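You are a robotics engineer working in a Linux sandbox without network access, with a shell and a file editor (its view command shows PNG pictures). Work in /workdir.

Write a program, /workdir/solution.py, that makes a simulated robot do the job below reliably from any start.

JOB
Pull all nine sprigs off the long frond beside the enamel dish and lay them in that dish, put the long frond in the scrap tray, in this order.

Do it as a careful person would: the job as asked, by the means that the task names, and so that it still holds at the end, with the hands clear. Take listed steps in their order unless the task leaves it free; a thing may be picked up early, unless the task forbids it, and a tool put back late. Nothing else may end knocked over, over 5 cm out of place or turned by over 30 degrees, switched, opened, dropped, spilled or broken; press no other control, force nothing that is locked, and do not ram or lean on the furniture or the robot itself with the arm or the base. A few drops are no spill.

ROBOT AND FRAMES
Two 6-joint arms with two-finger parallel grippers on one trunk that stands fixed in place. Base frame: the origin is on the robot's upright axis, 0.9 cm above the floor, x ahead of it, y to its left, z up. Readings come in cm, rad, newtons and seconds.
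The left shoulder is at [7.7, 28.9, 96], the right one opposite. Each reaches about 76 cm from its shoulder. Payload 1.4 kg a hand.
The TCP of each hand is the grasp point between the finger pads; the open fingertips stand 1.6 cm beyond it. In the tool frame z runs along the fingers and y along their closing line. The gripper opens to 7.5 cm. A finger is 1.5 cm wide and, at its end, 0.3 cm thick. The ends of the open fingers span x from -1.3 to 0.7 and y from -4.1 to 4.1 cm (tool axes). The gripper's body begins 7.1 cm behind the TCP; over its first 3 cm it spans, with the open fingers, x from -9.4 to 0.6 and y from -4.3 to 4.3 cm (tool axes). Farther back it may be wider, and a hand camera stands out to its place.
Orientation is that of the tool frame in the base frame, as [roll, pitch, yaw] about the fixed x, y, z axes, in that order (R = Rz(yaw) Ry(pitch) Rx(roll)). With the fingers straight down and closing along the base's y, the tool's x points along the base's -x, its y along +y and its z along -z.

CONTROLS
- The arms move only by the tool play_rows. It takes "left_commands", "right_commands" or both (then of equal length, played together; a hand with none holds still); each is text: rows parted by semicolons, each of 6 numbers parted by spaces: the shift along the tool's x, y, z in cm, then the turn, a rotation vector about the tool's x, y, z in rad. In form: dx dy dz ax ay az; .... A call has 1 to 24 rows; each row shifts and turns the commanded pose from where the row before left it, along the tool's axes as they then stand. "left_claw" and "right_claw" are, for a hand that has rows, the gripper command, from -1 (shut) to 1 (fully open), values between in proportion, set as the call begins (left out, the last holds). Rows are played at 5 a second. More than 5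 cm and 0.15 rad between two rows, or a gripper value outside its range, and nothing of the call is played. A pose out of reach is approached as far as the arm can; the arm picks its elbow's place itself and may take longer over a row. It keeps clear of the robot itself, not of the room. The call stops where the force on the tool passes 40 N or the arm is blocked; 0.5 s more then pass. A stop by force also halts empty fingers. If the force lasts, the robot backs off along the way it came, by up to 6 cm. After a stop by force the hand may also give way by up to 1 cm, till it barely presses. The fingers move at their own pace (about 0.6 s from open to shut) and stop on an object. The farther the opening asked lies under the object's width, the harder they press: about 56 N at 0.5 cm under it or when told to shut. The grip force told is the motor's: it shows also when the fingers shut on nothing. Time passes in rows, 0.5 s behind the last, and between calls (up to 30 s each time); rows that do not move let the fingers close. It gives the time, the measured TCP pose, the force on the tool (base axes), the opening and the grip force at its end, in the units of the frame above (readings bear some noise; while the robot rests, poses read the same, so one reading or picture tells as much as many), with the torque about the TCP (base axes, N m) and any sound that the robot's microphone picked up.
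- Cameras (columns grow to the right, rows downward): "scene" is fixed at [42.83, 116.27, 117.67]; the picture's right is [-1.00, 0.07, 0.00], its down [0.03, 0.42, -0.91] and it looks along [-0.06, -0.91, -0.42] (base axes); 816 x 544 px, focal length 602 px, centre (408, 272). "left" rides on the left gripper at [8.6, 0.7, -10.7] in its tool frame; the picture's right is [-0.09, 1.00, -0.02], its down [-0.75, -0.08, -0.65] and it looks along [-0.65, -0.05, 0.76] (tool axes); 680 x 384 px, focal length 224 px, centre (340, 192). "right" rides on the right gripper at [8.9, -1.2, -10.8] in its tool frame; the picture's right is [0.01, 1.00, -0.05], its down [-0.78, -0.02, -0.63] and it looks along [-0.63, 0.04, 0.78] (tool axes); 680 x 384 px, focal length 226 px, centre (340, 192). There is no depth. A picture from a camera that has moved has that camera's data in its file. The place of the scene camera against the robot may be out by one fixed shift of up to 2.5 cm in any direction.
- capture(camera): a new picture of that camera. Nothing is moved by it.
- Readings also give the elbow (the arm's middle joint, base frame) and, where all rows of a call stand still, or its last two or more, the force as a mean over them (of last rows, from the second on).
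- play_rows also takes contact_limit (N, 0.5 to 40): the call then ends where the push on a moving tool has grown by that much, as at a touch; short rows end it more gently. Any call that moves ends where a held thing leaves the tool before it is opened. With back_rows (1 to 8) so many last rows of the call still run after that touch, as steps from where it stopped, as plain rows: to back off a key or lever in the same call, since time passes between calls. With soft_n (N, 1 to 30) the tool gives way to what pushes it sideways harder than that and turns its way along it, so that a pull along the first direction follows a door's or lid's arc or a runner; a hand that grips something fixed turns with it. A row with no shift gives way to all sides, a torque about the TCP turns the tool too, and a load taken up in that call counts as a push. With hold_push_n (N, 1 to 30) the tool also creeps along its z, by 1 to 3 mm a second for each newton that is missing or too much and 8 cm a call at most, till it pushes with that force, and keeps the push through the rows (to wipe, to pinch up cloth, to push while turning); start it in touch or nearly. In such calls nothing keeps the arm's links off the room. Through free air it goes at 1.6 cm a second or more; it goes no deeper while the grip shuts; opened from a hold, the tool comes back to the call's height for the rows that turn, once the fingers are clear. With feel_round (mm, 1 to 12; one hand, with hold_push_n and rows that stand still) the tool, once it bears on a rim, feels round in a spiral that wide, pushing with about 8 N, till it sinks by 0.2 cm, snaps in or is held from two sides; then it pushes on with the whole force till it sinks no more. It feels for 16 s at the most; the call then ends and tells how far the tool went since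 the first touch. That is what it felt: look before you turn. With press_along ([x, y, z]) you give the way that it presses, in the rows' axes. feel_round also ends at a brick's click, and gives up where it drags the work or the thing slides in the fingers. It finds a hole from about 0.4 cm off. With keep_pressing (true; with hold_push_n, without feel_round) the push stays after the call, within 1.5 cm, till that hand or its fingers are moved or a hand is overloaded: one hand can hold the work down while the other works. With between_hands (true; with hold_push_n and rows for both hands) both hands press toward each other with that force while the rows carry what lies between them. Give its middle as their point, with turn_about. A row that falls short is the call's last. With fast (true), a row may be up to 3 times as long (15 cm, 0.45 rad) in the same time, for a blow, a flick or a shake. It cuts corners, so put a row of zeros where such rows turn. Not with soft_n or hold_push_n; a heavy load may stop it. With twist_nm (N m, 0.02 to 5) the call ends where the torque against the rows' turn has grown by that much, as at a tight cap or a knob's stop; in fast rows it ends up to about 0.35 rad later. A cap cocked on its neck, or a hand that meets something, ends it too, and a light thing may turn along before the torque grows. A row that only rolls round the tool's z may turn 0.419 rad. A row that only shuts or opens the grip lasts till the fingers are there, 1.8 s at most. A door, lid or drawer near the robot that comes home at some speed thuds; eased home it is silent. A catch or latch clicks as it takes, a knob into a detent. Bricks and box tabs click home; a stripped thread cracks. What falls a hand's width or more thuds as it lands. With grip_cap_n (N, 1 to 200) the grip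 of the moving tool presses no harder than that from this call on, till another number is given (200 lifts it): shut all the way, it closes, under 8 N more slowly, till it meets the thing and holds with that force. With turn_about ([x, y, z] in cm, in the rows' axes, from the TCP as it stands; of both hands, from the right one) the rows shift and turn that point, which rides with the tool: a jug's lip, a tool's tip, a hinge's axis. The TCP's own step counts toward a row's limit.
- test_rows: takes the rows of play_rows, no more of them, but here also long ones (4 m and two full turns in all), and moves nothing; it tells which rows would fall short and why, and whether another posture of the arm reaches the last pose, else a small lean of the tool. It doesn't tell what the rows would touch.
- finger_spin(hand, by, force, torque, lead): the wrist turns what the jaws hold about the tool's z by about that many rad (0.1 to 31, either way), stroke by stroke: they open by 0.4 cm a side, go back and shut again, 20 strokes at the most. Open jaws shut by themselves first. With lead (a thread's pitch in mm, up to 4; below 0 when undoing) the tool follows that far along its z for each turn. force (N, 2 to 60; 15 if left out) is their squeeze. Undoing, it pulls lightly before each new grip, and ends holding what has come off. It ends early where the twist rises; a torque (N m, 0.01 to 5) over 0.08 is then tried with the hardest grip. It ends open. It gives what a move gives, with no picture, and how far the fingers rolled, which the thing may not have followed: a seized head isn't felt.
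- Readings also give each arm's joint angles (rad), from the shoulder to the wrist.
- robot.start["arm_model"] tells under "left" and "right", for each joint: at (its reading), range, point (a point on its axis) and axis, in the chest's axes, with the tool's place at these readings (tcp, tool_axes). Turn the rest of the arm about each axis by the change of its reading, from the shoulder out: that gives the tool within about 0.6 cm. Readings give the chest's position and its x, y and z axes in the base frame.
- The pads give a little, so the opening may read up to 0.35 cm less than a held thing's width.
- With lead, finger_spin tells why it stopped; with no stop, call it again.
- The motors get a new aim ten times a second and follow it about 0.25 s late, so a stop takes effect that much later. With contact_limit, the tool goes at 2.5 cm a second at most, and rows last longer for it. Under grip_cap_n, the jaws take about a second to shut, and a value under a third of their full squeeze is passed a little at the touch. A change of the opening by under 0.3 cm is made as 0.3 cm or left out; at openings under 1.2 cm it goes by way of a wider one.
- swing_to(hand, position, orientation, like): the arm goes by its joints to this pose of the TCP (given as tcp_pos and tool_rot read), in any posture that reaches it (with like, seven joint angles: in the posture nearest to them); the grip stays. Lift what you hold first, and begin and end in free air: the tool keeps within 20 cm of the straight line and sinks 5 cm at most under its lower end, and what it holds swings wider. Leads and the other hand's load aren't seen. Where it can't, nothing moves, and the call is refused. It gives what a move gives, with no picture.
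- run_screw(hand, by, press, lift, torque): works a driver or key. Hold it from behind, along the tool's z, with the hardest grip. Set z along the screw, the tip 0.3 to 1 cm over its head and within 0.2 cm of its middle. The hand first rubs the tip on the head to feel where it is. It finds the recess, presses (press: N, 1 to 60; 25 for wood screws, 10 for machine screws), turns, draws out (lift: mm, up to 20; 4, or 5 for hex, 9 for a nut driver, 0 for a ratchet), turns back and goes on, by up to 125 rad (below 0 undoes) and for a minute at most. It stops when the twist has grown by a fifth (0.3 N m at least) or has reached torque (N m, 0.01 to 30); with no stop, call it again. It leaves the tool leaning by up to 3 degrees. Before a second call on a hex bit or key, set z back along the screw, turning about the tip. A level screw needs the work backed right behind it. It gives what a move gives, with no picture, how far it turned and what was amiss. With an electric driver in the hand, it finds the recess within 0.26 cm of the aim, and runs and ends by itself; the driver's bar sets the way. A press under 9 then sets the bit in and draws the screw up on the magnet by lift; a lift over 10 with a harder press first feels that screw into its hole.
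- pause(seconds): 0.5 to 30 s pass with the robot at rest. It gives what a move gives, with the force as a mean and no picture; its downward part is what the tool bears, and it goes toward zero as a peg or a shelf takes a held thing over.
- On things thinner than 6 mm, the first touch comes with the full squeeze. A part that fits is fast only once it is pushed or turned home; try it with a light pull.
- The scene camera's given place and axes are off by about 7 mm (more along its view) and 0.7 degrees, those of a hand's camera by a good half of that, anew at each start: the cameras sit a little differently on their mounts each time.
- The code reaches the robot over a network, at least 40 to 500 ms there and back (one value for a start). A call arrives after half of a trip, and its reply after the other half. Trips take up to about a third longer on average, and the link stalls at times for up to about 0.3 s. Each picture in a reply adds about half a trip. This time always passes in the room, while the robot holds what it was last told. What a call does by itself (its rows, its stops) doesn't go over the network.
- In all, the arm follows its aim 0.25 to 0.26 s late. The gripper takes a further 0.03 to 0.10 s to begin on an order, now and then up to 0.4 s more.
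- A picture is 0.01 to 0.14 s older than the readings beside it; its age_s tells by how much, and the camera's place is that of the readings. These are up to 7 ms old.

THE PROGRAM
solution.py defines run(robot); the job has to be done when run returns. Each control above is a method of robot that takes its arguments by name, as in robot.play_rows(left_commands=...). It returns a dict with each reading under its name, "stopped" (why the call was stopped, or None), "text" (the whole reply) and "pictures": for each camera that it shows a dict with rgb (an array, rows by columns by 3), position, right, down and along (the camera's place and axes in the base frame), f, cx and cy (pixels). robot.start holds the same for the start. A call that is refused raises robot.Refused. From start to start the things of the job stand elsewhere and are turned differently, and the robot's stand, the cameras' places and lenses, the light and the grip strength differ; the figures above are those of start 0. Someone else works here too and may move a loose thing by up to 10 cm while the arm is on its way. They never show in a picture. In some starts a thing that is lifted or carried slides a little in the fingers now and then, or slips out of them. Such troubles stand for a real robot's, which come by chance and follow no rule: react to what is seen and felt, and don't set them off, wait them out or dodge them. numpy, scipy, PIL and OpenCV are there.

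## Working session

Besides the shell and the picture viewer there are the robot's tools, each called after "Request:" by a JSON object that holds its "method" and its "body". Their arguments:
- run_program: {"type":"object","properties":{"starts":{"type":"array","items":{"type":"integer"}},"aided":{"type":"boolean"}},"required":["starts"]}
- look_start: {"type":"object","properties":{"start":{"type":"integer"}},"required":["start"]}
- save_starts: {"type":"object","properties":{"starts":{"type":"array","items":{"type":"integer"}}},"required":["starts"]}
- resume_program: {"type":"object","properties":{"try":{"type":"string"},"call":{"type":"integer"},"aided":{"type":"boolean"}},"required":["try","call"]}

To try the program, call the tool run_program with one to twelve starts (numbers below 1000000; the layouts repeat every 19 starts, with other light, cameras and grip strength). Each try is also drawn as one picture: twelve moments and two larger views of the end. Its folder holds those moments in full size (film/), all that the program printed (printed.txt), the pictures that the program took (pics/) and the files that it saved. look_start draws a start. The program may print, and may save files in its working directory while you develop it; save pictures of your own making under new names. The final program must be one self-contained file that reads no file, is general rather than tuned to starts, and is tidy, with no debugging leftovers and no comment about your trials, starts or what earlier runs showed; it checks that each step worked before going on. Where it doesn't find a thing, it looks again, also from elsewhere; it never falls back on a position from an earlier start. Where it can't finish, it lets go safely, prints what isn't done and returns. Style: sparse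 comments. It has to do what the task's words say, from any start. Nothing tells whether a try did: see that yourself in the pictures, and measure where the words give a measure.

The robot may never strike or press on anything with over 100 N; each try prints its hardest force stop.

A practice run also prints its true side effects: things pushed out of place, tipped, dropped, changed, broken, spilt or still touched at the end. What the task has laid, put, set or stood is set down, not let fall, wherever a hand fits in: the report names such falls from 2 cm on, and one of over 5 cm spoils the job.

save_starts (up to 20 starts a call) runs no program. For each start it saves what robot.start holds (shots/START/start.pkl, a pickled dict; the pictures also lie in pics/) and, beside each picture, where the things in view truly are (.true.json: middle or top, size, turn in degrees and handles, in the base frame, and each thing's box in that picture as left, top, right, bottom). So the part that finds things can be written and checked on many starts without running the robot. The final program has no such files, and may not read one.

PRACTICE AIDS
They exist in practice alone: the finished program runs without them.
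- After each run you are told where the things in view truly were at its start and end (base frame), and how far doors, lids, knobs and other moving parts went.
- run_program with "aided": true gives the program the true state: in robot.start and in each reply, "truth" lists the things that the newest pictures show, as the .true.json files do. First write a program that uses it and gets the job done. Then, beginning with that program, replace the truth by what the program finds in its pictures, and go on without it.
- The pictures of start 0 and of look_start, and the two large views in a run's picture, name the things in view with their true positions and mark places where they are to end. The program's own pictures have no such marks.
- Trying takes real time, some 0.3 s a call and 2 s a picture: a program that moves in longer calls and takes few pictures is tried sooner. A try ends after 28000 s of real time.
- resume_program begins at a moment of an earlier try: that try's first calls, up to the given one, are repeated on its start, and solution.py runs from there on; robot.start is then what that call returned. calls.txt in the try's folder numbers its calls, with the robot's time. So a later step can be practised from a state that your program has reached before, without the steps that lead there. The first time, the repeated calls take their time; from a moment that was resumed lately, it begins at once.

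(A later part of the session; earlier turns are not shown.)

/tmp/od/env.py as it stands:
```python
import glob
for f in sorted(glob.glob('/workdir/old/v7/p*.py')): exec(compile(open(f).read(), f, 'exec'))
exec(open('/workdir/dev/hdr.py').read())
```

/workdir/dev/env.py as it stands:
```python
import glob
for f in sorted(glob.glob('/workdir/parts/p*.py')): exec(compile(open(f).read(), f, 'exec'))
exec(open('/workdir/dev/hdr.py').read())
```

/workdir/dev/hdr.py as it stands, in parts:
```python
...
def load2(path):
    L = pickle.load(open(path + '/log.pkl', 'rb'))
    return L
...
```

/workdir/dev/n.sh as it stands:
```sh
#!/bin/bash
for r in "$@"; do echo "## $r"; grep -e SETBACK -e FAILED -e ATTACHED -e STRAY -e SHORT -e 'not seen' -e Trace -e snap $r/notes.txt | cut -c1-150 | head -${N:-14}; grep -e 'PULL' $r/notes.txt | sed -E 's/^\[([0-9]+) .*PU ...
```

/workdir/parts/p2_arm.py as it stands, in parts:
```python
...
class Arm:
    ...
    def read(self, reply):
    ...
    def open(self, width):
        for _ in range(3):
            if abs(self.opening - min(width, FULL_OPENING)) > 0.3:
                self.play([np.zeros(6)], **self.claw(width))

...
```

Request:
{"method": "run_program", "body": {"starts": [141,142,143,147,148,150], "aided": true}}

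```text
start 141: the program ran to its end; ended at 907 s after 538 calls; force stops 0; side effects: none; picture: runs/046_start141/film.png
truly, at the start (base frame, cm): enamel dish middle [45.7, 20.7, 76.4], turned 96.0 degrees; leafy sprig middle [57.8, -27.8, 75.8], turned 103.0 degrees; leafy sprig middle [49.2, -30.3, 75.8], turned 103.0 degrees; leafy sprig middle [55.6, -20.6, 75.8], turned 103.0 degrees; leafy sprig middle [47.6, -22.8, 75.8], turned 103.0 degrees; leafy sprig middle [53.5, -13.1, 75.8], turned 103.0 degrees; leafy sprig middle [46.6, -14.5, 75.8], turned 103.0 degrees; leafy sprig middle [51.9, -6.7, 75.8], turned 103.0 degrees; leafy sprig middle [45.5, -7.6, 75.8], turned 103.0 degrees; leafy sprig middle [47.1, -2.0, 75.8], turned 103.0 degrees; long frond middle [51.8, -21.7, 75.2], turned 103.0 degrees; scrap tray top [41.8, 57.6, 75.3], turned 81.0 degrees
truly, at the end (base frame, cm): enamel dish middle [45.7, 20.8, 76.4], turned 96.0 degrees; leafy sprig middle [41.3, 24.9, 76.2], turned -163.0 degrees; leafy sprig middle [45.6, 3.2, 75.8], turned 114.0 degrees; leafy sprig middle [50.4, 25.9, 76.2], turned 88.0 degrees; leafy sprig middle [46.1, 30.3, 76.4], turned 135.0 degrees; leafy sprig middle [51.4, 13.0, 77.5], turned 99.0 degrees; leafy sprig middle [40.4, 19.1, 76.2], turned 108.0 degrees; leafy sprig middle [40.2, 14.3, 77.0], turned 140.0 degrees; leafy sprig middle [48.1, 11.4, 76.2], turned 65.0 degrees; leafy sprig middle [40.0, 30.3, 76.2], turned 149.0 degrees; long frond middle [42.8, 57.1, 75.6], turned -98.0 degrees; scrap tray top [41.5, 57.8, 75.3], turned 81.0 degrees; scrap tray middle [41.5, 57.8, 76.7], turned 81.0 degrees; moringa sprig middle [61.4, 66.8, 76.3], turned 94.0 degrees; moringa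 sprig middle [62.3, 68.9, 77.4], turned 94.0 degrees; moringa sprig middle [66.5, 64.7, 77.7], turned 94.0 degrees
Not done: a sprig outside the dish couldn't be picked up.

start 142: the program ran to its end; ended at 367 s after 266 calls; force stops 0; side effects: long sprig broken; long sprig broken; picture: runs/046_start142/film.png
truly, at the start (base frame, cm): enamel dish middle [41.5, 17.0, 75.7], turned 85.0 degrees; leafy sprig middle [52.2, -29.8, 75.1], turned 96.0 degrees; leafy sprig middle [43.4, -31.1, 75.1], turned 96.0 degrees; leafy sprig middle [51.0, -22.3, 75.1], turned 96.0 degrees; leafy sprig middle [42.8, -23.4, 75.1], turned 96.0 degrees; leafy sprig middle [49.9, -14.6, 75.1], turned 96.0 degrees; leafy sprig middle [42.8, -15.1, 75.1], turned 96.0 degrees; leafy sprig middle [49.1, -8.0, 75.1], turned 96.0 degrees; leafy sprig middle [42.6, -8.1, 75.1], turned 96.0 degrees; leafy sprig middle [44.9, -2.8, 75.1], turned 96.0 degrees; long frond middle [47.1, -22.9, 74.5], turned 96.0 degrees; scrap tray top [42.2, 53.1, 74.6], turned 108.0 degrees; steel bowl middle [71.9, 27.6, 80.8], turned 97.0 degrees; scrap tray middle [42.2, 53.1, 76.0], turned 108.0 degrees
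truly, at the end (base frame, cm): enamel dish middle [41.5, 17.0, 75.7], turned 85.0 degrees; leafy sprig middle [48.0, -29.6, 75.1], turned 95.0 degrees; leafy sprig middle [39.2, -30.9, 75.1], turned 95.0 degrees; leafy sprig middle [46.9, -22.2, 75.1], turned 95.0 degrees; leafy sprig middle [38.7, -23.2, 75.1], turned 95.0 degrees; leafy sprig middle [45.8, -14.5, 75.1], turned 95.0 degrees; leafy sprig middle [38.8, -14.9, 75.2], turned 95.0 degrees; leafy sprig middle [43.4, 11.4, 75.5], turned 96.0 degrees; leafy sprig middle [45.0, 26.0, 75.5], turned 16.0 degrees; leafy sprig middle [37.9, 27.1, 75.5], turned 136.0 degrees; long frond middle [43.0, -22.7, 74.5], turned 95.0 degrees; scrap tray top [42.2, 53.1, 74.6], turned 108.0 degrees; steel bowl middle [71.9, 27.6, 80.8], turned 97.0 degrees; large steel basin middle [79.9, -9.8, 81.6], turned 93.0 degrees
Not done: not all sprigs are in the dish, and the frond isn't in the scrap tray (no sprig came away in the fingers).

start 143: the program ran to its end; ended at 785 s after 473 calls; force stops 0; side effects: long sprig broken; picture: runs/046_start143/film.png
truly, at the start (base frame, cm): enamel dish middle [41.2, 12.8, 77.0], turned 95.0 degrees; leafy sprig middle [42.0, -35.4, 76.4], turned 86.0 degrees; leafy sprig middle [33.0, -35.2, 76.4], turned 86.0 degrees; leafy sprig middle [42.0, -27.8, 76.4], turned 86.0 degrees; leafy sprig middle [33.7, -27.5, 76.4], turned 86.0 degrees; leafy sprig middle [42.2, -20.0, 76.4], turned 86.0 degrees; leafy sprig middle [35.1, -19.3, 76.4], turned 86.0 degrees; leafy sprig middle [42.5, -13.4, 76.4], turned 86.0 degrees; leafy sprig middle [36.1, -12.4, 76.4], turned 86.0 degrees; leafy sprig middle [39.2, -7.5, 76.4], turned 86.0 degrees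; long frond middle [38.1, -27.7, 75.8], turned 86.0 degrees; scrap tray top [36.0, 49.0, 75.9], turned 95.0 degrees; steel bowl middle [68.7, 22.3, 82.0], turned 92.0 degrees; scrap tray middle [36.0, 49.0, 77.2], turned 95.0 degrees
truly, at the end (base frame, cm): enamel dish middle [41.2, 12.8, 77.0], turned 95.0 degrees; leafy sprig middle [44.0, 4.4, 76.8], turned 86.0 degrees; leafy sprig middle [36.7, 5.4, 76.8], turned 65.0 degrees; leafy sprig middle [45.4, 11.0, 76.8], turned 110.0 degrees; leafy sprig middle [38.6, 10.6, 76.8], turned 97.0 degrees; leafy sprig middle [44.2, 16.9, 76.8], turned 96.0 degrees; leafy sprig middle [37.1, 17.0, 76.8], turned 105.0 degrees; leafy sprig middle [41.3, 21.8, 76.8], turned 163.0 degrees; leafy sprig middle [45.8, 23.2, 76.8], turned 21.0 degrees; leafy sprig middle [35.1, 22.1, 76.8], turned 132.0 degrees; long frond middle [36.9, 48.8, 76.2], turned -84.0 degrees; scrap tray top [36.0, 49.3, 75.9], turned 95.0 degrees; scrap tray middle [36.0, 49.3, 77.2], turned 95.0 degrees; moringa sprig middle [56.1, 59.6, 76.8], turned 92.0 degrees; moringa sprig middle [57.0, 61.8, 77.9], turned 92.0 degrees; moringa sprig middle [61.0, 57.4, 78.3], turned 92.0 degrees

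start 147: the program ran to its end; ended at 807 s after 494 calls; force stops 0; side effects: none; picture: runs/046_start147/film.png
truly, at the start (base frame, cm): enamel dish middle [46.1, 15.4, 76.3], turned 100.0 degrees; leafy sprig middle [50.5, -31.0, 75.7], turned 75.0 degrees; leafy sprig middle [41.8, -29.2, 75.7], turned 75.0 degrees; leafy sprig middle [52.0, -23.6, 75.7], turned 75.0 degrees; leafy sprig middle [43.9, -21.8, 75.7], turned 75.0 degrees; leafy sprig middle [53.6, -16.0, 75.7], turned 75.0 degrees; leafy sprig middle [46.8, -14.0, 75.7], turned 75.0 degrees; leafy sprig middle [55.2, -9.6, 75.7], turned 75.0 degrees; leafy sprig middle [49.1, -7.4, 75.7], turned 75.0 degrees; leafy sprig middle [53.0, -3.2, 75.7], turned 75.0 degrees; long frond middle [48.1, -22.8, 75.1], turned 75.0 degrees; scrap tray top [46.2, 57.1, 75.2], turned 81.0 degrees
truly, at the end (base frame, cm): enamel dish middle [46.1, 15.4, 76.3], turned 100.0 degrees; leafy sprig middle [42.9, 5.3, 76.4], turned 117.0 degrees; leafy sprig middle [42.1, 10.9, 76.1], turned 60.0 degrees; leafy sprig middle [50.5, 21.3, 76.5], turned -37.0 degrees; leafy sprig middle [44.3, 21.0, 76.3], turned 131.0 degrees; leafy sprig middle [50.1, 13.0, 76.3], turned 92.0 degrees; leafy sprig middle [44.4, 16.3, 76.1], turned 96.0 degrees; leafy sprig middle [47.3, 25.8, 76.1], turned 94.0 degrees; leafy sprig middle [48.3, 6.7, 76.1], turned 81.0 degrees; leafy sprig middle [39.9, 24.7, 76.1], turned 151.0 degrees; long frond middle [47.6, 57.0, 75.5], turned -98.0 degrees; scrap tray top [45.9, 57.2, 75.2], turned 81.0 degrees; scrap tray middle [45.9, 57.2, 76.6], turned 81.0 degrees; moringa sprig middle [66.1, 62.0, 76.2], turned 89.0 degrees; moringa sprig middle [67.1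, 64.1, 77.3], turned 89.0 degrees; moringa sprig middle [70.9, 59.5, 77.6], turned 89.0 degrees

start 148: the program ran to its end; ended at 642 s after 419 calls; force stops 0; side effects: long sprig broken; picture: runs/046_start148/film.png
truly, at the start (base frame, cm): enamel dish middle [39.5, 14.2, 77.0], turned 100.0 degrees; leafy sprig middle [52.4, -32.7, 76.4], turned 115.0 degrees; leafy sprig middle [44.5, -36.9, 76.4], turned 115.0 degrees; leafy sprig middle [48.7, -26.0, 76.4], turned 115.0 degrees; leafy sprig middle [41.4, -29.8, 76.4], turned 115.0 degrees; leafy sprig middle [45.1, -19.2, 76.4], turned 115.0 degrees; leafy sprig middle [38.6, -22.0, 76.4], turned 115.0 degrees; leafy sprig middle [42.2, -13.2, 76.4], turned 115.0 degrees; leafy sprig middle [36.1, -15.4, 76.4], turned 115.0 degrees; leafy sprig middle [36.5, -9.7, 76.4], turned 115.0 degrees; long frond middle [45.3, -27.9, 75.8], turned 115.0 degrees; scrap tray top [31.0, 50.4, 75.9], turned 94.0 degrees
truly, at the end (base frame, cm): enamel dish middle [40.0, 14.7, 77.0], turned 99.0 degrees; leafy sprig middle [46.1, 8.6, 77.0], turned -19.0 degrees; leafy sprig middle [37.3, 8.2, 76.8], turned 170.0 degrees; leafy sprig middle [42.1, 13.3, 76.8], turned 179.0 degrees; leafy sprig middle [33.5, 16.4, 76.8], turned 57.0 degrees; leafy sprig middle [43.8, 18.1, 76.8], turned 161.0 degrees; leafy sprig middle [37.7, 20.4, 77.1], turned 139.0 degrees; leafy sprig middle [40.4, 24.5, 76.8], turned 106.0 degrees; leafy sprig middle [41.7, 4.5, 76.8], turned 97.0 degrees; leafy sprig middle [34.1, 24.5, 76.8], turned 147.0 degrees; long frond middle [31.9, 50.9, 76.2], turned -85.0 degrees; scrap tray top [30.9, 50.6, 75.9], turned 94.0 degrees; scrap tray middle [30.9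, 50.6, 77.2], turned 94.0 degrees; moringa sprig middle [51.1, 59.3, 76.8], turned 96.0 degrees; moringa sprig middle [51.9, 61.5, 77.9], turned 96.0 degrees; moringa sprig middle [56.2, 57.5, 78.3], turned 96.0 degrees

start 150: the program ran to its end; ended at 878 s after 550 calls; force stops 0; side effects: none; picture: runs/046_start150/film.png
truly, at the start (base frame, cm): enamel dish middle [39.5, 12.3, 77.0], turned 93.0 degrees; leafy sprig middle [49.7, -38.5, 76.4], turned 108.0 degrees; leafy sprig middle [41.3, -41.7, 76.4], turned 108.0 degrees; leafy sprig middle [46.8, -31.5, 76.4], turned 108.0 degrees; leafy sprig middle [39.1, -34.3, 76.4], turned 108.0 degrees; leafy sprig middle [44.1, -24.2, 76.4], turned 108.0 degrees; leafy sprig middle [37.3, -26.2, 76.4], turned 108.0 degrees; leafy sprig middle [41.9, -17.9, 76.4], turned 108.0 degrees; leafy sprig middle [35.6, -19.4, 76.4], turned 108.0 degrees; leafy sprig middle [36.6, -13.7, 76.4], turned 108.0 degrees; long frond middle [43.2, -32.9, 75.8], turned 108.0 degrees; scrap tray top [40.2, 48.2, 75.9], turned 101.0 degrees
truly, at the end (base frame, cm): enamel dish middle [39.5, 12.3, 77.0], turned 93.0 degrees; leafy sprig middle [46.7, 8.6, 78.0], turned -22.0 degrees; leafy sprig middle [34.8, 3.7, 76.8], turned 64.0 degrees; leafy sprig middle [38.2, 10.6, 76.8], turned -81.0 degrees; leafy sprig middle [43.8, 15.5, 76.8], turned 12.0 degrees; leafy sprig middle [34.6, 13.6, 76.8], turned 161.0 degrees; leafy sprig middle [38.5, 18.8, 77.0], turned 34.0 degrees; leafy sprig middle [43.3, 7.6, 76.8], turned 63.0 degrees; leafy sprig middle [43.0, 22.2, 76.8], turned 3.0 degrees; leafy sprig middle [34.2, 21.7, 76.8], turned 145.0 degrees; long frond middle [40.8, 48.0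, 76.2], turned -79.0 degrees; scrap tray top [40.3, 48.3, 75.9], turned 100.0 degrees; scrap tray middle [40.3, 48.3, 77.2], turned 100.0 degrees; moringa sprig middle [56.2, 57.8, 76.8], turned 92.0 degrees; moringa sprig middle [57.1, 59.9, 77.9], turned 92.0 degrees; moringa sprig middle [61.1, 55.6, 78.3], turned 92.0 degrees
```

```bash
cd /workdir; N=16 bash dev/n.sh runs/046*; cat dev/t61.py; python3 dev/t61.py runs/046*
```

```text
## runs/046_start141
[106 185s] SETBACK a sprig slipped out of the hand
[122 212s]      SHORT stopped in row 4 (left hand): the held thing left the tool; the commanded pose is now the measured one
[123 213s] SETBACK no sprig came away in the fingers
[141 248s]      SHORT stopped in row 4 (left hand): the held thing left the tool; the commanded pose is now the measured one
[142 250s] SETBACK no sprig came away in the fingers
[160 278s] ATTACHED [0, 1, 2, 3, 4, 5, 6] -> [0, 1, 2, 3, 5, 6] [] [ nan  nan  nan  nan 0.   0.86  nan 0.    nan]
[161 282s]      SHORT stopped in row 4 (left hand): the held thing left the tool; the commanded pose is now the measured one
[162 283s] SETBACK no sprig came away in the fingers
[186 331s] SETBACK a sprig slipped out of the hand
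[210 372s]      SHORT stopped in row 6 (left hand): the held thing left the tool; the commanded pose is now the measured one
[210 372s] SETBACK stopped in row 6 (left hand): the held thing left the tool; the commanded pose is now the measured one
[212 377s] SETBACK a sprig slipped out of the hand
[281 496s]      SHORT stopped in row 4 (left hand): the held thing left the tool; the commanded pose is now the measured one
[281 496s] SETBACK stopped in row 4 (left hand): the held thing left the tool; the commanded pose is now the measured one
[309 544s]      SHORT stopped in row 4 (left hand): the held thing left the tool; the commanded pose is now the measured one
[342 595s]      SHORT stopped in row 4 (left hand): the held thing left the tool; the commanded pose is now the measured one
77:s8 175 4.4 4.1 4.1 2 1;104:s7 -115 4.9 4.11 1.14 0 1;122:s6 -70 4.6 None 3.95 0 0;141:s6 -70 4.6 None 3.93 0 0;161:s6 -60 4.8 None 3.9 0 0;182:s6 120 4.8 5.43 4.54 1 1;208:s5 -110 4.6 4.13 4.15 2 1;280:s3 -110 4.8 4.5 4.5 1 1;309:s2 -69 5.2 4.8 4.37 0 1;342:s1 -99 5.2 4.71 4.52 0 1;366:s0 115 5.0 None 4.06 0 1;
[538 906s] cpu 119.51
## runs/046_start142
[128 186s]      SHORT stopped in row 1 (left hand): the held thing left the tool; the commanded pose is now the measured one
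[129 187s] SETBACK no sprig came away in the fingers
[151 215s]      SHORT stopped in row 4 (left hand): the held thing left the tool; the commanded pose is now the measured one
[152 216s] SETBACK no sprig came away in the fingers
[180 255s] SETBACK no sprig came away in the fingers
[199 283s]      SHORT stopped in row 1 (left hand): the held thing left the tool; the commanded pose is now the measured one
[200 284s] SETBACK no sprig came away in the fingers
[219 313s]      SHORT stopped in row 4 (left hand): the held thing left the tool; the commanded pose is now the measured one
[220 314s] SETBACK no sprig came away in the fingers
[238 340s]      SHORT stopped in row 4 (left hand): the held thing left the tool; the commanded pose is now the measured one
[239 341s] SETBACK no sprig came away in the fingers
[239 341s] FAILED no sprig came away in the fingers
[262 363s]      HEARD play_rows heard: snap
75:s8 175 4.6 3.94 3.94 1 1;101:s7 -115 4.7 4.32 4.28 1 1;128:s6 -70 4.5 None 3.77 0 0;151:s6 -70 4.5 None 3.71 0 0;179:s6 -63 4.6 3.6 0.0 0 0;199:s5 -110 4.5 None 3.77 0 0;219:s5 -110 4.5 None 3.77 0 0;238:s5 -110 4.5 None 3.81 0 0;
[266 367s] cpu 68.31
## runs/046_start143
[171 281s]      SHORT stopped in row 4 (left hand): the held thing left the tool; the commanded pose is now the measured one
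[172 282s] SETBACK no sprig came away in the fingers
[222 362s]      SHORT stopped in row 1 (left hand): the held thing left the tool; the commanded pose is now the measured one
[222 362s] SETBACK stopped in row 1 (left hand): the held thing left the tool; the commanded pose is now the measured one
[247 401s]      SHORT stopped in row 4 (left hand): the held thing left the tool; the commanded pose is now the measured one
[248 402s] SETBACK no sprig came away in the fingers
[334 542s]      SHORT stopped in row 4 (left hand): the held thing left the tool; the commanded pose is now the measured one
[335 543s] SETBACK no sprig came away in the fingers
[354 578s]      SHORT stopped in row 4 (left hand): the held thing left the tool; the commanded pose is now the measured one
[355 579s] SETBACK no sprig came away in the fingers
[399 657s]      SHORT stopped in row 4 (left hand): the held thing left the tool; the commanded pose is now the measured one
[400 658s] SETBACK no sprig came away in the fingers
73:s8 175 4.7 4.06 4.03 1 1;97:s7 -120 4.7 4.09 4.09 1 1;123:s6 -70 4.6 4.03 4.03 1 1;148:s5 -110 4.6 4.12 4.12 1 1;171:s4 -70 5.2 None 4.36 0 0;193:s4 -70 5.2 4.69 4.69 1 1;221:s3 -110 4.8 4.49 4.12 1 1;247:s2 -69 5.2 None 4.42 0 0;268:s2 -73 5.3 4.65 4.65 1 1;334:s1 -105 5.2 None 4.29 0 0;354:s1 -105 5.2 None 4.46 0 0;374:s1 -105 5.2 4.46 4.46 1 1;399:s0 -74 5.2 None 4.36 0 0;423:s0 -75 5.2 4.52 4.52 1 1;
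[473 784s] cpu 128.51
## runs/046_start147
[108 164s] SETBACK no sprig came away in the fingers
[130 195s]      SHORT stopped in row 5 (left hand): the held thing left the tool; the commanded pose is now the measured one
[158 233s]      SHORT stopped in row 4 (left hand): the held thing left the tool; the commanded pose is now the measured one
[162 242s] SETBACK a sprig slipped out of the hand
[188 277s] SETBACK the frond isn't where it was expected
[199 307s] ATTACHED [0, 1, 2, 3, 4] -> [0, 1, 2, 3] [] [ nan  nan 0.87  nan 0.   0.   0.   0.   0.  ]
[208 316s] SETBACK the next sprig is no longer on the frond
[304 480s]      SHORT stopped in row 4 (left hand): the held thing left the tool; the commanded pose is now the measured one
[305 481s] SETBACK no sprig came away in the fingers
[331 530s]      SHORT stopped in row 17 (left hand): the held thing left the tool; the commanded pose is now the measured one
[331 530s] SETBACK stopped in row 17 (left hand): the held thing left the tool; the commanded pose is now the measured one
[356 568s]      SHORT stopped in row 4 (left hand): the held thing left the tool; the commanded pose is now the measured one
[357 569s] SETBACK no sprig came away in the fingers
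[409 653s]      SHORT stopped in row 4 (left hand): the held thing left the tool; the commanded pose is now the measured one
[410 654s] SETBACK no sprig came away in the fingers
[428 692s]      SHORT stopped in row 4 (left hand): the held thing left the tool; the commanded pose is now the measured one
71:s8 175 4.6 3.96 3.96 1 1;107:s7 -120 4.6 3.7 0.0 0 1;130:s6 -65 4.6 3.86 3.84 1 1;158:s5 -110 4.5 None 3.77 0 1;277:s3 -115 4.6 4.2 4.18 1 1;304:s2 115 5.0 None 4.32 0 0;328:s2 -64 5.0 4.34 4.34 1 1;356:s1 -110 4.9 None 4.22 0 0;378:s1 -110 4.9 4.32 4.32 1 1;409:s0 115 4.8 None 4.08 0 0;428:s0 120 4.9 None 4.2 0 0;448:s0 110 4.8 None 4.1 0 1;
[494 807s] cpu 186.67
## runs/046_start148
[99 148s]      SHORT stopped in row 4 (left hand): the held thing left the tool; the commanded pose is now the measured one
[100 149s] SETBACK no sprig came away in the fingers
[120 176s]      SHORT stopped in row 4 (left hand): the held thing left the tool; the commanded pose is now the measured one
[124 185s] SETBACK a sprig slipped out of the hand
[141 211s]      SHORT stopped in row 4 (left hand): the held thing left the tool; the commanded pose is now the measured one
[142 212s]      SHORT stopped in row 1 (left hand): the held thing left the tool; the commanded pose is now the measured one
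[142 212s] SETBACK stopped in row 1 (left hand): the held thing left the tool; the commanded pose is now the measured one
73:s8 175 4.7 4.03 4.03 2 1;99:s7 -115 4.9 None 4.05 0 0;120:s7 -115 4.9 4.47 4.12 0 1;141:s6 -70 4.6 4.22 3.78 0 1;169:s5 -110 4.6 3.89 3.89 1 1;196:s4 111 5.2 4.62 4.62 1 1;274:s3 -116 4.6 4.3 4.28 1 1;302:s2 109 5.1 4.64 4.62 1 1;330:s1 -105 5.1 4.43 4.43 1 1;362:s0 105 5.1 4.45 4.43 1 1;
[419 642s] cpu 109.39
## runs/046_start150
[104 160s]      SHORT stopped in row 4 (left hand): the held thing left the tool; the commanded pose is now the measured one
[105 161s] SETBACK no sprig came away in the fingers
[153 235s]      SHORT stopped in row 1 (left hand): the held thing left the tool; the commanded pose is now the measured one
[153 235s] SETBACK stopped in row 1 (left hand): the held thing left the tool; the commanded pose is now the measured one
[155 239s] SETBACK a sprig slipped out of the hand
[171 264s]      SHORT stopped in row 4 (left hand): the held thing left the tool; the commanded pose is now the measured one
[172 265s] SETBACK no sprig came away in the fingers
[221 343s]      SHORT stopped in row 2 (left hand): the held thing left the tool; the commanded pose is now the measured one
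[222 344s] SETBACK no sprig came away in the fingers
[242 378s]      SHORT stopped in row 4 (left hand): the held thing left the tool; the commanded pose is now the measured one
[243 379s] SETBACK no sprig came away in the fingers
[313 481s]      SHORT right [-0.07  0.08  1.75] 0.33
[315 483s]      SHORT right [0.04 0.06 2.42] 0.33
[316 484s] SETBACK the right hand met something
[389 609s]      SHORT stopped in row 20 (left hand): the held thing left the tool; the commanded pose is now the measured one
[389 609s] SETBACK stopped in row 20 (left hand): the held thing left the tool; the commanded pose is now the measured one
80:s8 175 4.6 3.93 3.93 2 1;104:s7 -115 4.8 None 4.09 0 0;125:s7 -115 4.8 4.19 4.16 2 1;152:s6 -70 4.5 4.03 3.98 2 1;171:s5 -110 4.6 None 3.89 0 0;192:s5 -110 4.6 4.14 4.14 2 1;221:s4 105 5.2 4.83 4.37 1 0;242:s4 -75 5.2 None 4.32 0 0;261:s4 105 5.2 4.76 4.76 2 1;360:s3 -110 4.8 4.46 4.46 1 1;386:s2 109 5.0 4.6 4.6 1 1;411:s1 -105 5.1 None 4.21 0 0;433:s1 -105 5.1 4.44 4.44 1 1;456:s0 -74 5.0 None 4.26 0 0;475:s0 105 5.0 None 4.21 0 0;493:s0 -64 4.9 4.46 4.14 1 1;
[550 878s] cpu 148.3
exec(open('/workdir/dev/env.py').read())
for run in sys.argv[1:]:
    L=load2(run);print(run)
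    for l in open(run+'/notes.txt'):
        if 'PULL' not in l: continue
        p=l.split('PULL')[1].split();c=int(l.split()[0][1:])
        g=max(i for i in range(1,c) if L[i]['call'][1].get('grip_cap_n',9)<5)
        b=max(i for i in range(g) if 'left_tcp_pos' in L[i])
        if max(r['left_gripper_force'] for r in L[g:c+2])>4.5: print(' s'+p[0],p[2],L[b]['left_gripper_width'],*[f"{r['t']-L[g]['t']:.1f}:{r['left_gripper_width']}/{r['left_gripper_force']}" for r in L[g:c+2]])
runs/046_start141Traceback (most recent call last):
  File "/workdir/dev/t61.py", line 9, in <module>
    if max(r['left_gripper_force'] for r in L[g:c+2])>4.5: print(' s'+p[0],p[2],L[b]['left_gripper_width'],*[f"{r['t']-L[g]['t']:.1f}:{r['left_gripper_width']}/{r['left_gripper_force']}" for r in L[g:c+2]])
       ~~~^^^^^^^^^^^^^^^^^^^^^^^^^^^^^^^^^^^^^^^^^^^
  File "/workdir/dev/t61.py", line 9, in <genexpr>
    if max(r['left_gripper_force'] for r in L[g:c+2])>4.5: print(' s'+p[0],p[2],L[b]['left_gripper_width'],*[f"{r['t']-L[g]['t']:.1f}:{r['left_gripper_width']}/{r['left_gripper_force']}" for r in L[g:c+2]])
           ~^^^^^^^^^^^^^^^^^^^^^^
KeyError: 'left_gripper_force'
```

```bash
cd /workdir; cat dev/wrap.py | head -70; grep -l -i "broken" runs/*/printed.txt runs/*/*.txt 2>/dev/null | sort -u | head -30; ls runs/046_start143; grep -h HEARD runs/04[46]*/notes.txt | sed 's/.*heard://' | sort | uniq -c
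```

```text
# ---- dev wrapper
import pickle, time, traceback
np.set_printoptions(linewidth=200, suppress=True, precision=2)
LOG = []; NOTES = []; TRUTH = {}; STATE = {}
SNAPS = {}
def freeze(job):
    import io
    f = io.BytesIO()
    class P(pickle.Pickler):
        def persistent_id(s, o):
            if o is job.left.robot: return 'robot'
            if isinstance(o, type) and globals().get(o.__name__) is o: return o.__name__
            if isinstance(o, np.ndarray) and o.nbytes > 20000:
                key = f'#{hash(o.tobytes())}'; SNAPS.setdefault(key, o.copy()); return key
    P(f).dump(job.__dict__); return f.getvalue()
def thaw(job, robot, run, call):
    import io
    store = pickle.load(open(f'/workdir/runs/{run}/snaps.pkl', 'rb'))
    class U(pickle.Unpickler):
        def persistent_load(s, name): return robot if name == 'robot' else store[name] if name[0] == '#' else globals()[name]
    old = U(io.BytesIO(store[max(k for k in store if isinstance(k, int) and k <= call)])).load()
    for k, v in old.items():
        if k in ('left', 'right'): v.__dict__ = {**job.__dict__[k].__dict__, **v.__dict__}
        job.__dict__[k] = v
if 'RESUME' in globals():
    _init = Job.__init__
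    def init(self, robot):
        _init(self, type('R', (), {'start': pickle.load(open('/workdir/shots/0/start.pkl', 'rb'))})); thaw(self, robot, *RESUME)
    Job.__init__ = init
def note(*a):
    if a[0] == '==': SNAPS[len(LOG) - 1 + globals().get('RESUME', (0, 0))[1]] = freeze(STATE['job'])
    t = next((r['t'] for r in LOG[::-1] if 't' in r), 0)
    NOTES.append(f"[{len(LOG) - 1} {t:.0f}s] " + " ".join(str(np.round(x, 2) if isinstance(x, (float, np.floating)) else x) for x in a))
    if STATE.get('echo'): print(NOTES[-1])
def keep(r):
    for p in (r.get('pictures') or {}).values(): p['index'] = len(LOG)
    for t in r.get('truth') or []:
        if 'top' in t and 'centre' not in t: t = {**t, 'centre': list(np.array(t['top']) + [0, 0, 1.35]), 'tilt': 0}
        TRUTH[t['name'] if t['name'] != 'leafy sprig' else tuple(t['size'][:2])] = t
    LOG.append({k: ({c: {a: (b if a != 'rgb' or STATE.get('offline') else cv2.imencode('.png', np.asarray(b), [cv2.IMWRITE_PNG_COMPRESSION, 1])[1]) for a, b in p.items()} for c, p in v.items()} if k == 'pictures' else v) for k, v in r.items()})
def truth_error(pose, at=(0, 0, 0), name='long frond'):
    if name not in TRUTH: return ''
    f = TRUTH[name]; a = np.radians(f['yaw'])
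    mid = {'long frond': [16.5, 0, .3], 'enamel dish': [0, 0, 1.5], 'scrap tray': [0, 0, 1.75]}[name]
    return f"ERR {pose(mid) - f['centre']} yaw {np.degrees(wrap(2 * (pose.yaw - a)) / 2):.1f} truetilt {f['tilt']}"
class Logged:
    def __init__(s, robot):
        s.robot = robot; s.start = robot.start; s.Refused = robot.Refused; keep(robot.start)
    def __getattr__(s, name):
        def call(**kw):
            r = getattr(s.robot, name)(**kw); keep({**r, 'call': (name, kw)})
            for line in r['text'].splitlines():
                if line.startswith('heard'): note('     HEARD', name, line)
            for side in ('left', 'right'):
                if r.get(side + '_gripper_width', 0) > 1.0 and r.get(side + '_gripper_force', 0) > 6: note('     FORCE', side, r[side + '_gripper_width'], r[side + '_gripper_force'])
            return r
        return call
SIGHTS = []
def flat(p): return (p.p, p.R)
if 'Frond' in globals():
    _track = Frond.track
    def track(self, view, pose, sprigs, about, spread):
        out = _track(self, view, pose, sprigs, about, spread); views = [view]
        STATE['model'] = (self.leaves, self.hulls, self.debug)
        SIGHTS.append(dict(call=len(LOG) - 1, views=[(v.picture['index'], flat(v.camera), flat(v.tool), v.opening, np.packbits(v.clutter)) for v in views],
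                           pose=flat(pose), sprigs=list(sprigs), about=about, spread=spread, out=flat(out[0]), likeness=out[1]))
        return out
    Frond.track = track
_run = run
calls.txt
film
film.png
log.pkl
notes.txt
pics
printed.txt
sights.pkl
snaps.pkl
solution.py
     91  pop
      1  pop, pop, pop
      2  pop, thud
      1  snap
      3  thud
```

```bash
cd /workdir; for r in runs/046_start14[238] runs/044_start142; do echo "## $r"; grep HEARD $r/notes.txt | grep -v "heard: pop$" ; done; cat dev/env.py | head -60
```

```text
## runs/046_start142
[260 361s]      HEARD play_rows heard: pop, pop, pop
[262 363s]      HEARD play_rows heard: snap
## runs/046_start143
## runs/046_start148
## runs/044_start142
import glob
for f in sorted(glob.glob('/workdir/parts/p*.py')): exec(compile(open(f).read(), f, 'exec'))
exec(open('/workdir/dev/hdr.py').read())
```

```bash
cd /workdir; cat > dev/t61.py <<'E'
exec(open('/workdir/dev/env.py').read())
import os
for run in sys.argv[1:]:
    L=load2(run);print(run)
    for l in open(run+'/notes.txt'):
        if 'PULL' not in l: continue
        p=l.split('PULL')[1].split();c=int(l.split()[0][1:])
        g=max(i for i in range(1,c) if L[i]['call'][0]=='capture')+1
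        b=max(i for i in range(g) if 'left_tcp_pos' in L[i])
        e=next(i for i in range(c+1,len(L)) if L[i]['call'][1].get('left_claw',-2)>-2 and 'grip_cap_n' not in L[i]['call'][1])
        R=[r for r in L[g:e] if 'left_tcp_pos' in r];o=[];last=None
        for r in R:
            k=(r['left_gripper_width'],r['left_gripper_force']);cl=r['call'][1].get('left_claw')
            if last is None or abs(k[0]-last[0])>.05 or abs(k[1]-last[1])>.7 or cl is not None: o.append((f"->{(cl+1)*3.75:.2f} " if cl is not None else '')+f"{k[0]}/{k[1]}"+'!'*bool(r['stopped']));last=k
        if max(r['left_gripper_force'] for r in R)>float(os.environ.get('F',0)): print(c,' s'+p[0],p[1],p[2],L[b]['left_gripper_width'],*o)
E
python3 dev/t61.py runs/046_start14[238] runs/044_start142
```

```text
runs/046_start142
75  s8 175 4.6 7.0 ->3.85 3.94/2.5
101  s7 -115 4.7 6.15 ->3.98 4.32/1.5
128  s6 -70 4.5 5.98 ->3.76 3.94/16.4 3.77/0.5!
151  s6 -70 4.5 5.78 ->3.76 3.71/0.4!
179  s6 -63 4.6 5.81 ->3.83 3.6/0.0 ->0.00 0.0/6.9
199  s5 -110 4.5 6.43 ->3.76 3.84/16.9 3.77/0.1!
219  s5 -110 4.5 6.39 ->3.76 3.77/1.2!
238  s5 -110 4.5 6.36 ->3.76 3.81/1.0!
runs/046_start143
73  s8 175 4.7 7.1 ->3.99 4.06/2.0 4.06/2.7
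97  s7 -120 4.7 6.01 ->4.01 4.09/3.7 4.09/2.6
123  s6 -70 4.6 5.87 ->3.88 4.03/2.2 4.03/1.1 4.03/2.4 4.03/1.6 4.03/2.4
148  s5 -110 4.6 6.01 ->3.89 4.12/1.7 4.12/0.9 4.12/1.6
171  s4 -70 5.2 7.19 ->4.52 4.36/2.6!
193  s4 -70 5.2 7.06 ->4.52 4.69/1.1
221  s3 -110 4.8 7.49 ->4.12 4.49/1.3 4.12/5.5 4.09/4.3! 4.09/3.4
247  s2 -69 5.2 7.46 ->4.44 4.42/0.1!
268  s2 -73 5.3 7.33 ->4.61 4.65/0.4
334  s1 -105 5.2 7.49 ->4.43 4.29/2.7!
354  s1 -105 5.2 7.49 ->4.43 4.46/1.7!
374  s1 -105 5.2 6.6 ->4.43 4.46/1.9
399  s0 -74 5.2 7.46 ->4.44 4.36/3.8!
423  s0 -75 5.2 7.49 ->4.44 4.52/1.0
runs/046_start148
73  s8 175 4.7 7.1 ->3.98 4.05/2.5
99  s7 -115 4.9 6.3 ->4.14 4.05/3.5!
120  s7 -115 4.9 6.26 ->4.14 4.47/1.1 4.12/0.0! ->0.00 0.0/29.9
141  s6 -70 4.6 6.01 ->3.88 4.22/0.5 4.22/1.4 3.78/3.2!
169  s5 -110 4.6 6.49 ->3.85 3.89/4.2 3.89/3.2
196  s4 111 5.2 7.08 ->4.45 4.62/1.9
274  s3 -116 4.6 7.01 ->3.92 4.3/2.8
302  s2 109 5.1 7.1 ->4.42 4.64/1.3
330  s1 -105 5.1 7.5 ->4.40 4.43/1.8
362  s0 105 5.1 7.5 ->4.34 4.43/1.8 4.45/2.7 4.43/2.0
runs/044_start142
76  s8 165 4.5 6.7 ->0.00 3.94/1.8
102  s7 -115 4.8 6.29 ->0.00 4.35/1.4
128  s6 -70 4.5 5.98 ->0.00 3.77/3.6
154  s5 -110 4.5 6.15 ->0.00 4.01/1.9
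182  s4 -70 5.1 6.9 ->0.00 4.11/7.2 4.05/5.8 4.08/4.9
207  s3 -115 4.6 6.49 ->0.00 4.39/1.1 3.91/0.3 3.71/5.7
238  s2 -64 4.9 6.29 ->0.00 4.35/2.4 4.35/1.6 4.35/2.4
309  s1 -109 4.9 6.94 ->0.00 4.39/3.0 4.39/3.8 4.39/2.5
344  s0 114 4.8 7.11 ->0.00 4.18/11.9 3.71/4.8
```

```bash
cd /workdir; cat dev/e19.py; for r in 039 040 041 042 043 045; do echo "## $r"; head -c 1500 runs/${r}_*/printed.txt; done; head -8 runs/046_start143/calls.txt
```

```text
RESUME=('038_start138',231)
def run(robot):
    Z='0 0 0 0 0 0'
    def go(n=2,**k):
        t=LOG[-1].get('t',0);r=robot.play_rows(left_commands=';'.join([Z]*n),**k);return f"{r['left_gripper_width']}/{r['left_gripper_force']}"+'P'*('pop' in r['text'])+'S'*bool(r['stopped'])+f"({r['t']-t:.1f})"
    for w in np.linspace(7.3,6.2,8):
        print('C',go(2,grip_cap_n=1.5,left_claw=4.3/3.75-1),go(),go(),go());go(1,left_claw=w/3.75-1)
    for w in np.linspace(7.3,6.2,8):
        print('B',go(1,left_claw=5.1/3.75-1),go(2,grip_cap_n=1.5,left_claw=-1),go(),go(),go());go(1,left_claw=w/3.75-1)
## 039
4.51/2.2 4.51/1.8 cap 2.5 4.51/2.0 4.51/1.8 4.51/2.0
4.56/2.3 4.56/1.8 cap 3.5 4.49/1.8 4.49/2.1 4.49/2.2
4.4/3.2 4.39/2.8
4.45/2.4 4.44/1.9 cap 1.5 4.44/2.1 4.44/2.3 4.44/2.0
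4.78/0.9 4.05/15.7
4.2/13.8 4.0/4.7
4.62/0.9 4.62/1.2 cap 3.0 3.83/6.4 3.47/2.6 3.5/6.5
4.22/1.0 3.81/2.8 cap 2.5 3.81/3.1 3.81/3.0 3.81/2.8
3.57/8.8 3.47/5.3
3.69/3.6 3.54/5.2
3.77/5.7 3.72/3.1
4.08/0.5 4.06/0.5 cap 3.5 3.67/3.7 3.67/3.5 3.67/4.1
4.1/0.8 4.1/1.2 cap 1.5 4.1/0.9 4.1/1.2 4.1/1.1
3.66/11.4 3.43/6.1
3.91/1.8 3.89/1.5 cap 3.0 3.5/4.9 3.5/5.5 3.5/4.6
3.77/2.2 3.77/2.8
3.83/2.1 3.83/2.0 cap 2.5 3.83/2.6 3.83/1.8 3.83/2.3
3.59/9.0 3.28/17.4
3.66/2.8 3.66/2.6
3.64/6.6 3.55/3.5
3.81/2.4 3.81/2.3 cap 3.5 3.76/2.0 3.76/1.7 3.76/1.5
3.98/1.2 3.96/0.9 cap 1.5 3.96/1.0 3.96/0.6 3.96/1.0
3.81/2.0 3.81/1.2 cap 3.0 3.42/4.5 3.42/4.6 3.42/5.1
3.69/2.3 3.69/2.3 cap 2.5 3.69/3.2 3.69/1.8 3.69/2.2
3.67/2.8 3.67/3.0
3.64/6.1 3.59/3.4
3.66/6.4 3.38/5.8
## 040
4.51/2.4 4.51/2.2 step 4.1/5.5S shut 4.1/5.5 4.1/5.3
4.45/3.4 4.44/2.5
4.85/0.2 4.39/2.7 step 4.05/6.2S shut 4.01/4.8 4.01/4.8
4.73/1.2 4.73/0.4 step 4.39/0.1S shut 4.11/1.7 4.15/2.8
4.56/0.4 4.56/0.5 step 4.18/0.0S shut 4.15/1.7 4.15/1.7
3.74/15.4 3.64/5.1
4.1/1.7 4.08/2.2 step 3.77/0.2S shut 3.67/2.6 3.67/2.4
3.66/3.1 3.66/2.4
3.98/0.5 3.98/0.8 step 3.62/3.5S shut 3.6/3.1 3.6/3.0
3.93/1.2 3.93/1.0 step 3.54/3.8S shut 3.54/3.2 3.54/3.6
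3.79/1.2 3.79/1.5 step 3.42/4.5S shut 3.42/4.8 3.42/4.5
3.64/16.2 3.21/5.3
3.94/0.7 3.94/0.4 step 3.47/4.1S shut 3.45/3.1 3.45/3.9
3.88/1.4 3.88/1.6 step 3.54/0.0S shut 3.3/3.8 3.3/3.6
3.72/0.9 3.72/0.6 step 3.32/3.3S shut 3.32/3.2 3.32/3.5
3.72/0.5 3.72/1.0 step 3.4/0.0S shut 2.91/2.5 2.98/5.7
## 041
grip 4.51 2.1 [48.34  6.55 80.85] [0.76 0.95 0.25] 92.0 1 [80.1, 82.1] 6
0 4.51 2.2 [48.34  6.54 80.9 ] [0.76 0.96 0.2 ] 92.0 1 [80.1, 82.1] 6
1 4.51 1.8 [48.37  6.6  80.88] [0.73 0.9  0.22] 92.0 1 [80.1, 82.1] 6
2 4.51 1.3 [48.43  6.67 80.97] [0.67 0.83 0.13] 92.0 1 [80.1, 82.1] 6
3 4.51 2.3 [48.41  6.7  80.99] [0.69 0.8  0.11] 92.0 1 [80.1, 82.1] 6
4 4.51 1.5 [48.33  6.75 81.32] [0.67 0.85 0.18] 93.0 2 [80.4, 82.5] 7
5 4.51 2.0 [48.23  6.83 81.74] [0.67 0.77 0.16] 93.0 2 [80.9, 83.0] 7
6 4.51 1.5 [48.13  6.88 81.98] [0.67 0.82 0.12] 93.0 2 [81.1, 83.2] 7
7 4.51 1.4 [48.07  6.92 82.17] [0.73 0.78 0.23] 93.0 2 [81.3, 83.4] 7
8 4.51 1.7 [48.03  7.07 82.35] [0.67 0.73 0.15] 93.0 2 [81.5, 83.6] 7
## 042
grip 4.51 2.1 [48.34  6.55 80.85] [0.76 0.95 0.25] 92.0 1 [80.1, 82.1] 6
grip 4.56 2.0 [48.31  6.53 80.82] [0.79 0.97 0.28] 92.0 1 [80.1, 82.1] 6
grip 4.42 2.2 [48.32  6.56 80.8 ] [0.78 0.94 0.2 ] 92.0 1 [80.0, 82.0] 6
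grip 4.45 2.3 [48.35  6.53 80.82] [0.75 0.97 0.18] 92.0 1 [80.0, 82.0] 6
grip 4.42 2.7 [48.34  6.53 80.8 ] [0.76 0.97 0.2 ] 92.0 1 [80.0, 82.0] 6
grip 4.74 0.7 [48.34  6.54 80.8 ] [0.76 0.96 0.2 ] 92.0 1 [80.0, 82.0] 6
0 4.52 2.3 [48.35  6.56 80.81] [0.75 0.94 0.19] 92.0 1 [80.0, 82.0] 6
1 4.52 1.5 [48.37  6.6  80.83] [0.73 0.9  0.17] 92.0 1 [80.0, 82.0] 6
2 4.52 1.7 [48.39  6.63 80.85] [0.71 0.87 0.15] 92.0 1 [80.0, 82.0] 6
3 4.52 1.9 [48.35  6.67 80.91] [0.75 0.83 0.19] 93.0 1 [80.1, 82.1] 6
4 4.52 1.2 [48.29  6.77 81.39] [0.71 0.83 0.21] 92.0 1 [80.5, 82.6] 7
5 4.18 4.3 [48.19  6.79 81.62] [ 0.61  0.41 -2.12] 90.0 32 [76.3, 82.7] 7
6 3.84 4.5 [48.16  6.94 81.99] [ 0.54  0.36 -2.19] 89.0 33 [76.5, 83.1] 7
7 3.84 4.7 [48.2   7.01 82.14] [ 0.5   0.39 -2.24] 89.0 33 [76.6, 83.1] 7
8 3.84 4.0 [48.14  7.03 82.49] [ 0.56  0.37 -2.29] 89.0 33 [77.0, 83.5] 7
## 043
0.4 -0.7 0: g 4.69 1.2 [0.2 0.8 0.6] 92.0 1 6 | up 4.62 1.1 [0.4 0.8 0.6] 93.0 2 7 | stopped in row 5 (left hand): the held thing left the tool; the commanded pose is now the measured one 2.99 0.5 [-0.9 -0.5 -1.4] -75.0 120 7 | ## 045
C 4.51/2.5(3.3) 4.51/2.1(0.9) 4.51/1.6(1.0) 4.51/1.8(1.0)
C 4.91/1.1(2.4) 4.56/2.3(0.9) 4.56/1.2(1.0) 4.56/1.8(0.9)
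C 4.79/1.3(2.4) 4.35/3.4(1.4) 4.33/3.3(1.0) 4.33/3.1(0.9)
C 4.78/1.4(2.3) 4.33/3.2(1.5) 4.33/3.1(1.0) 4.33/2.8(0.9)
C 4.78/1.1(2.3) 4.78/0.5(1.0) 4.78/1.0(1.0) 4.78/0.7(0.9)
C 4.51/5.0(2.9) 4.44/2.0(1.0) 4.44/2.3(0.9) 4.44/2.5(1.0)
C 4.78/1.4(1.9) 4.78/0.8(1.0) 4.78/0.8(0.9) 4.78/1.1(1.0)
C 4.79/0.9(1.9) 4.35/2.6(1.5) 4.35/2.9(0.9) 4.35/2.8(1.0)
B 4.98/0.9(1.2) 4.52/2.5(1.1) 4.52/2.2(1.0) 4.52/1.9(1.0) 4.52/2.0(0.9)
B 4.96/1.4(1.9) 4.17/4.4(1.9) 4.17/4.6(0.9) 4.17/4.3(1.0) 4.17/4.5(0.9)
B 5.07/0.2(1.7) 4.69/1.8(1.0) 4.69/1.6(1.0) 4.69/0.7(0.9) 4.67/1.2(1.0)
B 4.95/3.4(1.6) 4.45/2.1(1.5) 4.44/2.7(0.9) 4.44/2.1(1.0) 4.44/2.7(1.0)
B 5.05/0.2(1.6) 4.2/16.3(1.6) 4.0/4.6(1.5) 4.0/4.2(1.0) 4.0/5.0(0.9)
B 4.9/0.2(1.7) 4.61/1.6(1.0) 4.15/3.1(1.5) 4.15/3.1(1.0) 4.15/3.7(0.9)
B 5.07/0.1(1.3) 4.35/3.7(1.5) 4.32/2.1(1.0) 4.32/1.7(0.9) 4.32/1.8(1.0)
B 5.12/0.0(1.2) 4.28/3.1(1.7) 4.27/2.4(1.0) 4.27/2.1(0.9) 4.27/3.0(1.0)
1 0.2 s capture
2 3.0 s play_rows
3 3.3 s capture
4 5.4 s play_rows
5 5.7 s capture
6 7.4 s play_rows
7 7.6 s capture
8 13.1 s play_rows
```

```bash
cd /workdir; ls runs | tr '\n' ' '; F=3.9 python3 dev/t61.py runs/03[0-8]* runs/044* 2>&1 | cut -c1-150 | head -90
```

```text
002_start6 003_start7 005_start7 006_start7 007_start11 007_start13 007_start4 007_start5 007_start6 008_start1 008_start10 008_start14 008_start15 008_start16 008_start17 008_start2 008_start3 008_start8 008_start9 009_start0 009_start11 009_start13 009_start18 009_start4 010_start7 011_start7 012_start7 013_start1 013_start10 013_start16 013_start2 013_start3 013_start9 014_start45 014_start49 014_start51 014_start57 015_start64 015_start68 015_start70 015_start76 016_start64 017_start64 018_start64 019_start64 020_start64 021_start64 022_start64 023_start77 023_start80 023_start81 023_start82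 023_start84 023_start88 024_start84 025_start84 026_start84 027_start84 028_start84 029_start82 030_start101 030_start109 030_start110 030_start112 030_start113 030_start99 031_start101 031_start109 031_start110 031_start112 031_start114 031_start99 032_start109 033_start116 033_start118 033_start125 033_start128 033_start129 033_start132 034_start116 035_start132 036_start132 037_start128 038_start134 038_start136 038_start138 038_start144 038_start145 038_start146 039_start138 040_start138 041_start138 042_start138 043_start138 044_start134 044_start140 044_start141 044_start142 044_start143 044_start149 045_start138 046_start141 046_start142 046_start143 046_start147 046_start148 046_start150 runs/030_start101
runs/030_start109
runs/030_start110
runs/030_start112
runs/030_start113
runs/030_start99
runs/031_start101
77  s8 175 4.6 6.99 ->0.00 4.24/1.7 3.9/4.2 3.9/3.4
110  s7 -120 4.7 5.99 ->0.00 3.86/16.4 3.86/5.9 3.9/4.8
140  s6 -70 4.5 5.89 ->0.00 4.05/2.0 3.78/4.0! 1.92/0.0! 0.0/8.2
166  s5 -110 4.5 5.79 ->0.00 3.7/8.0 3.67/5.7
321  s1 -103 5.2 7.5 ->0.00 4.37/4.3 4.35/3.2
runs/031_start109
185  s4 -75 5.3 7.51 ->0.00 4.35/3.6
runs/031_start110
162  s5 -110 4.6 5.87 ->0.00 4.09/1.1 3.96/16.0 3.63/3.4
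runs/031_start112
138  s6 -70 4.5 5.87 ->0.00 3.92/1.6 3.92/2.5 2.9/0.0! 0.0/14.4 0.0/13.6
163  s5 -110 4.5 6.3 ->0.00 3.65/11.7 3.51/5.7 3.51/4.7
267  s3 -115 4.6 6.93 ->0.00 3.89/13.2 3.8/4.2 3.78/3.5
355  s0 110 4.9 7.49 ->0.00 3.69/14.7 3.56/6.1 3.56/5.3
runs/031_start114
76  s8 175 4.6 6.99 ->0.00 3.85/4.3 3.85/2.7 3.85/4.1 3.85/3.1 3.85/3.9
133  s6 -70 4.7 5.99 ->0.00 3.74/3.7
runs/031_start99
145  s6 -69 4.6 5.88 ->0.00 3.9/3.7 3.9/2.5 3.9/3.4 3.9/2.6
440  s0 -73 5.1 7.47 ->0.00 4.71/2.0 3.81/0.1! 0.0/11.8
runs/032_start109
runs/033_start116
121  s6 -70 4.5 5.73 ->3.97 3.77/4.3! 4.01/0.2 ->3.65 3.71/0.1 ->3.33 3.42/0.0 ->3.01 3.01/0.0 ->2.69 2.62/0.0 ->2.37 2.21/0.1 ->2.05 2.21/0.1 ->1.73 
233  s2 -69 5.0 7.14 ->4.44 4.28/4.5! 4.47/0.0 ->4.12 4.06/0.0 ->3.80 3.77/0.1 ->3.48 3.47/0.0 ->3.16 3.16/0.1 ->2.84 2.87/0.1 ->2.52 2.47/0.1 ->2.20 
runs/033_start118
86  s8 175 4.6 7.0 ->4.07 4.09/1.2! ->3.75 3.63/5.4!
144  s6 -69 4.6 5.87 ->4.06 3.84/4.4! 4.07/0.0 ->3.74 3.77/0.0 ->3.42 3.46/0.1 ->3.10 3.07/0.1 ->2.78 2.77/0.1 ->2.46 2.36/0.0 ->2.14 1.97/0.0 ->1.82 
224  s5 -109 4.6 6.24 ->4.06 3.9/4.5! 3.9/3.5
257  s4 -79 5.5 7.5 ->4.94 4.86/1.8 ->4.62 4.64/1.7 ->4.30 3.58/13.4! 4.27/1.0 ->3.98 3.88/0.0! ->3.66 3.58/0.0 ->3.34 3.28/0.1 ->3.02 2.88/0.0 ->2.70
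466  s0 -73 5.1 7.49 ->4.51 4.3/5.3! 4.5/0.1 ->4.19 4.1/0.3 ->3.87 3.8/0.1 ->3.55 3.5/0.0 ->3.23 3.1/0.0 ->2.91 2.81/0.0 ->2.59 2.69/0.2 ->2.27 2.4/0.
runs/033_start125
137  s6 -70 4.5 5.93 ->3.95 3.76/3.1! 3.76/2.3 3.76/3.4 4.03/0.4 ->3.63 3.38/6.1!
runs/033_start128
77  s8 175 4.5 6.91 ->3.99 4.0/1.7! ->3.67 3.7/5.2! 3.7/4.4
129  s6 -70 4.6 5.85 ->4.02 4.05/1.7 ->3.70 3.56/5.8!
161  s5 -110 4.6 5.87 ->4.04 4.05/1.8! ->3.72 3.83/0.1! ->3.40 3.61/5.3 3.61/4.3 3.61/5.0 3.61/3.8
runs/033_start129
74  s8 175 4.6 6.98 ->4.02 4.0/0.1! ->3.70 3.71/1.4! ->3.38 3.31/6.4!
347  s1 -110 5.1 7.45 ->4.50 4.46/0.0! ->4.18 4.25/2.1 ->3.86 3.96/4.4
384  s0 115 4.9 7.49 ->4.36 4.32/0.1! ->4.04 3.89/4.5 3.89/5.4 3.89/4.3 3.89/5.1
runs/033_start132
191  s5 -109 4.5 6.44 ->4.00 4.03/2.4 ->3.68 3.66/0.0! ->3.36 3.15/6.6! 3.4/3.4 3.4/2.6
336  s2 -70 5.1 7.47 ->4.50 4.44/4.1! 4.48/1.6 ->4.18 4.07/4.5!
374  s1 -112 5.0 7.47 ->4.46 4.44/2.4! ->4.14 4.03/5.9! 4.0/5.1
407  s0 -63 4.9 7.22 ->4.33 4.37/1.3! ->4.01 3.92/4.0! 3.92/3.0 3.92/3.7 3.89/2.4
runs/034_start116
Traceback (most recent call last):
  File "/workdir/dev/t61.py", line 4, in <module>
    L=load2(run);print(run)
  File "<string>", line 26, in load2
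FileNotFoundError: [Errno 2] No such file or directory: 'runs/035_start132/log.pkl'
```

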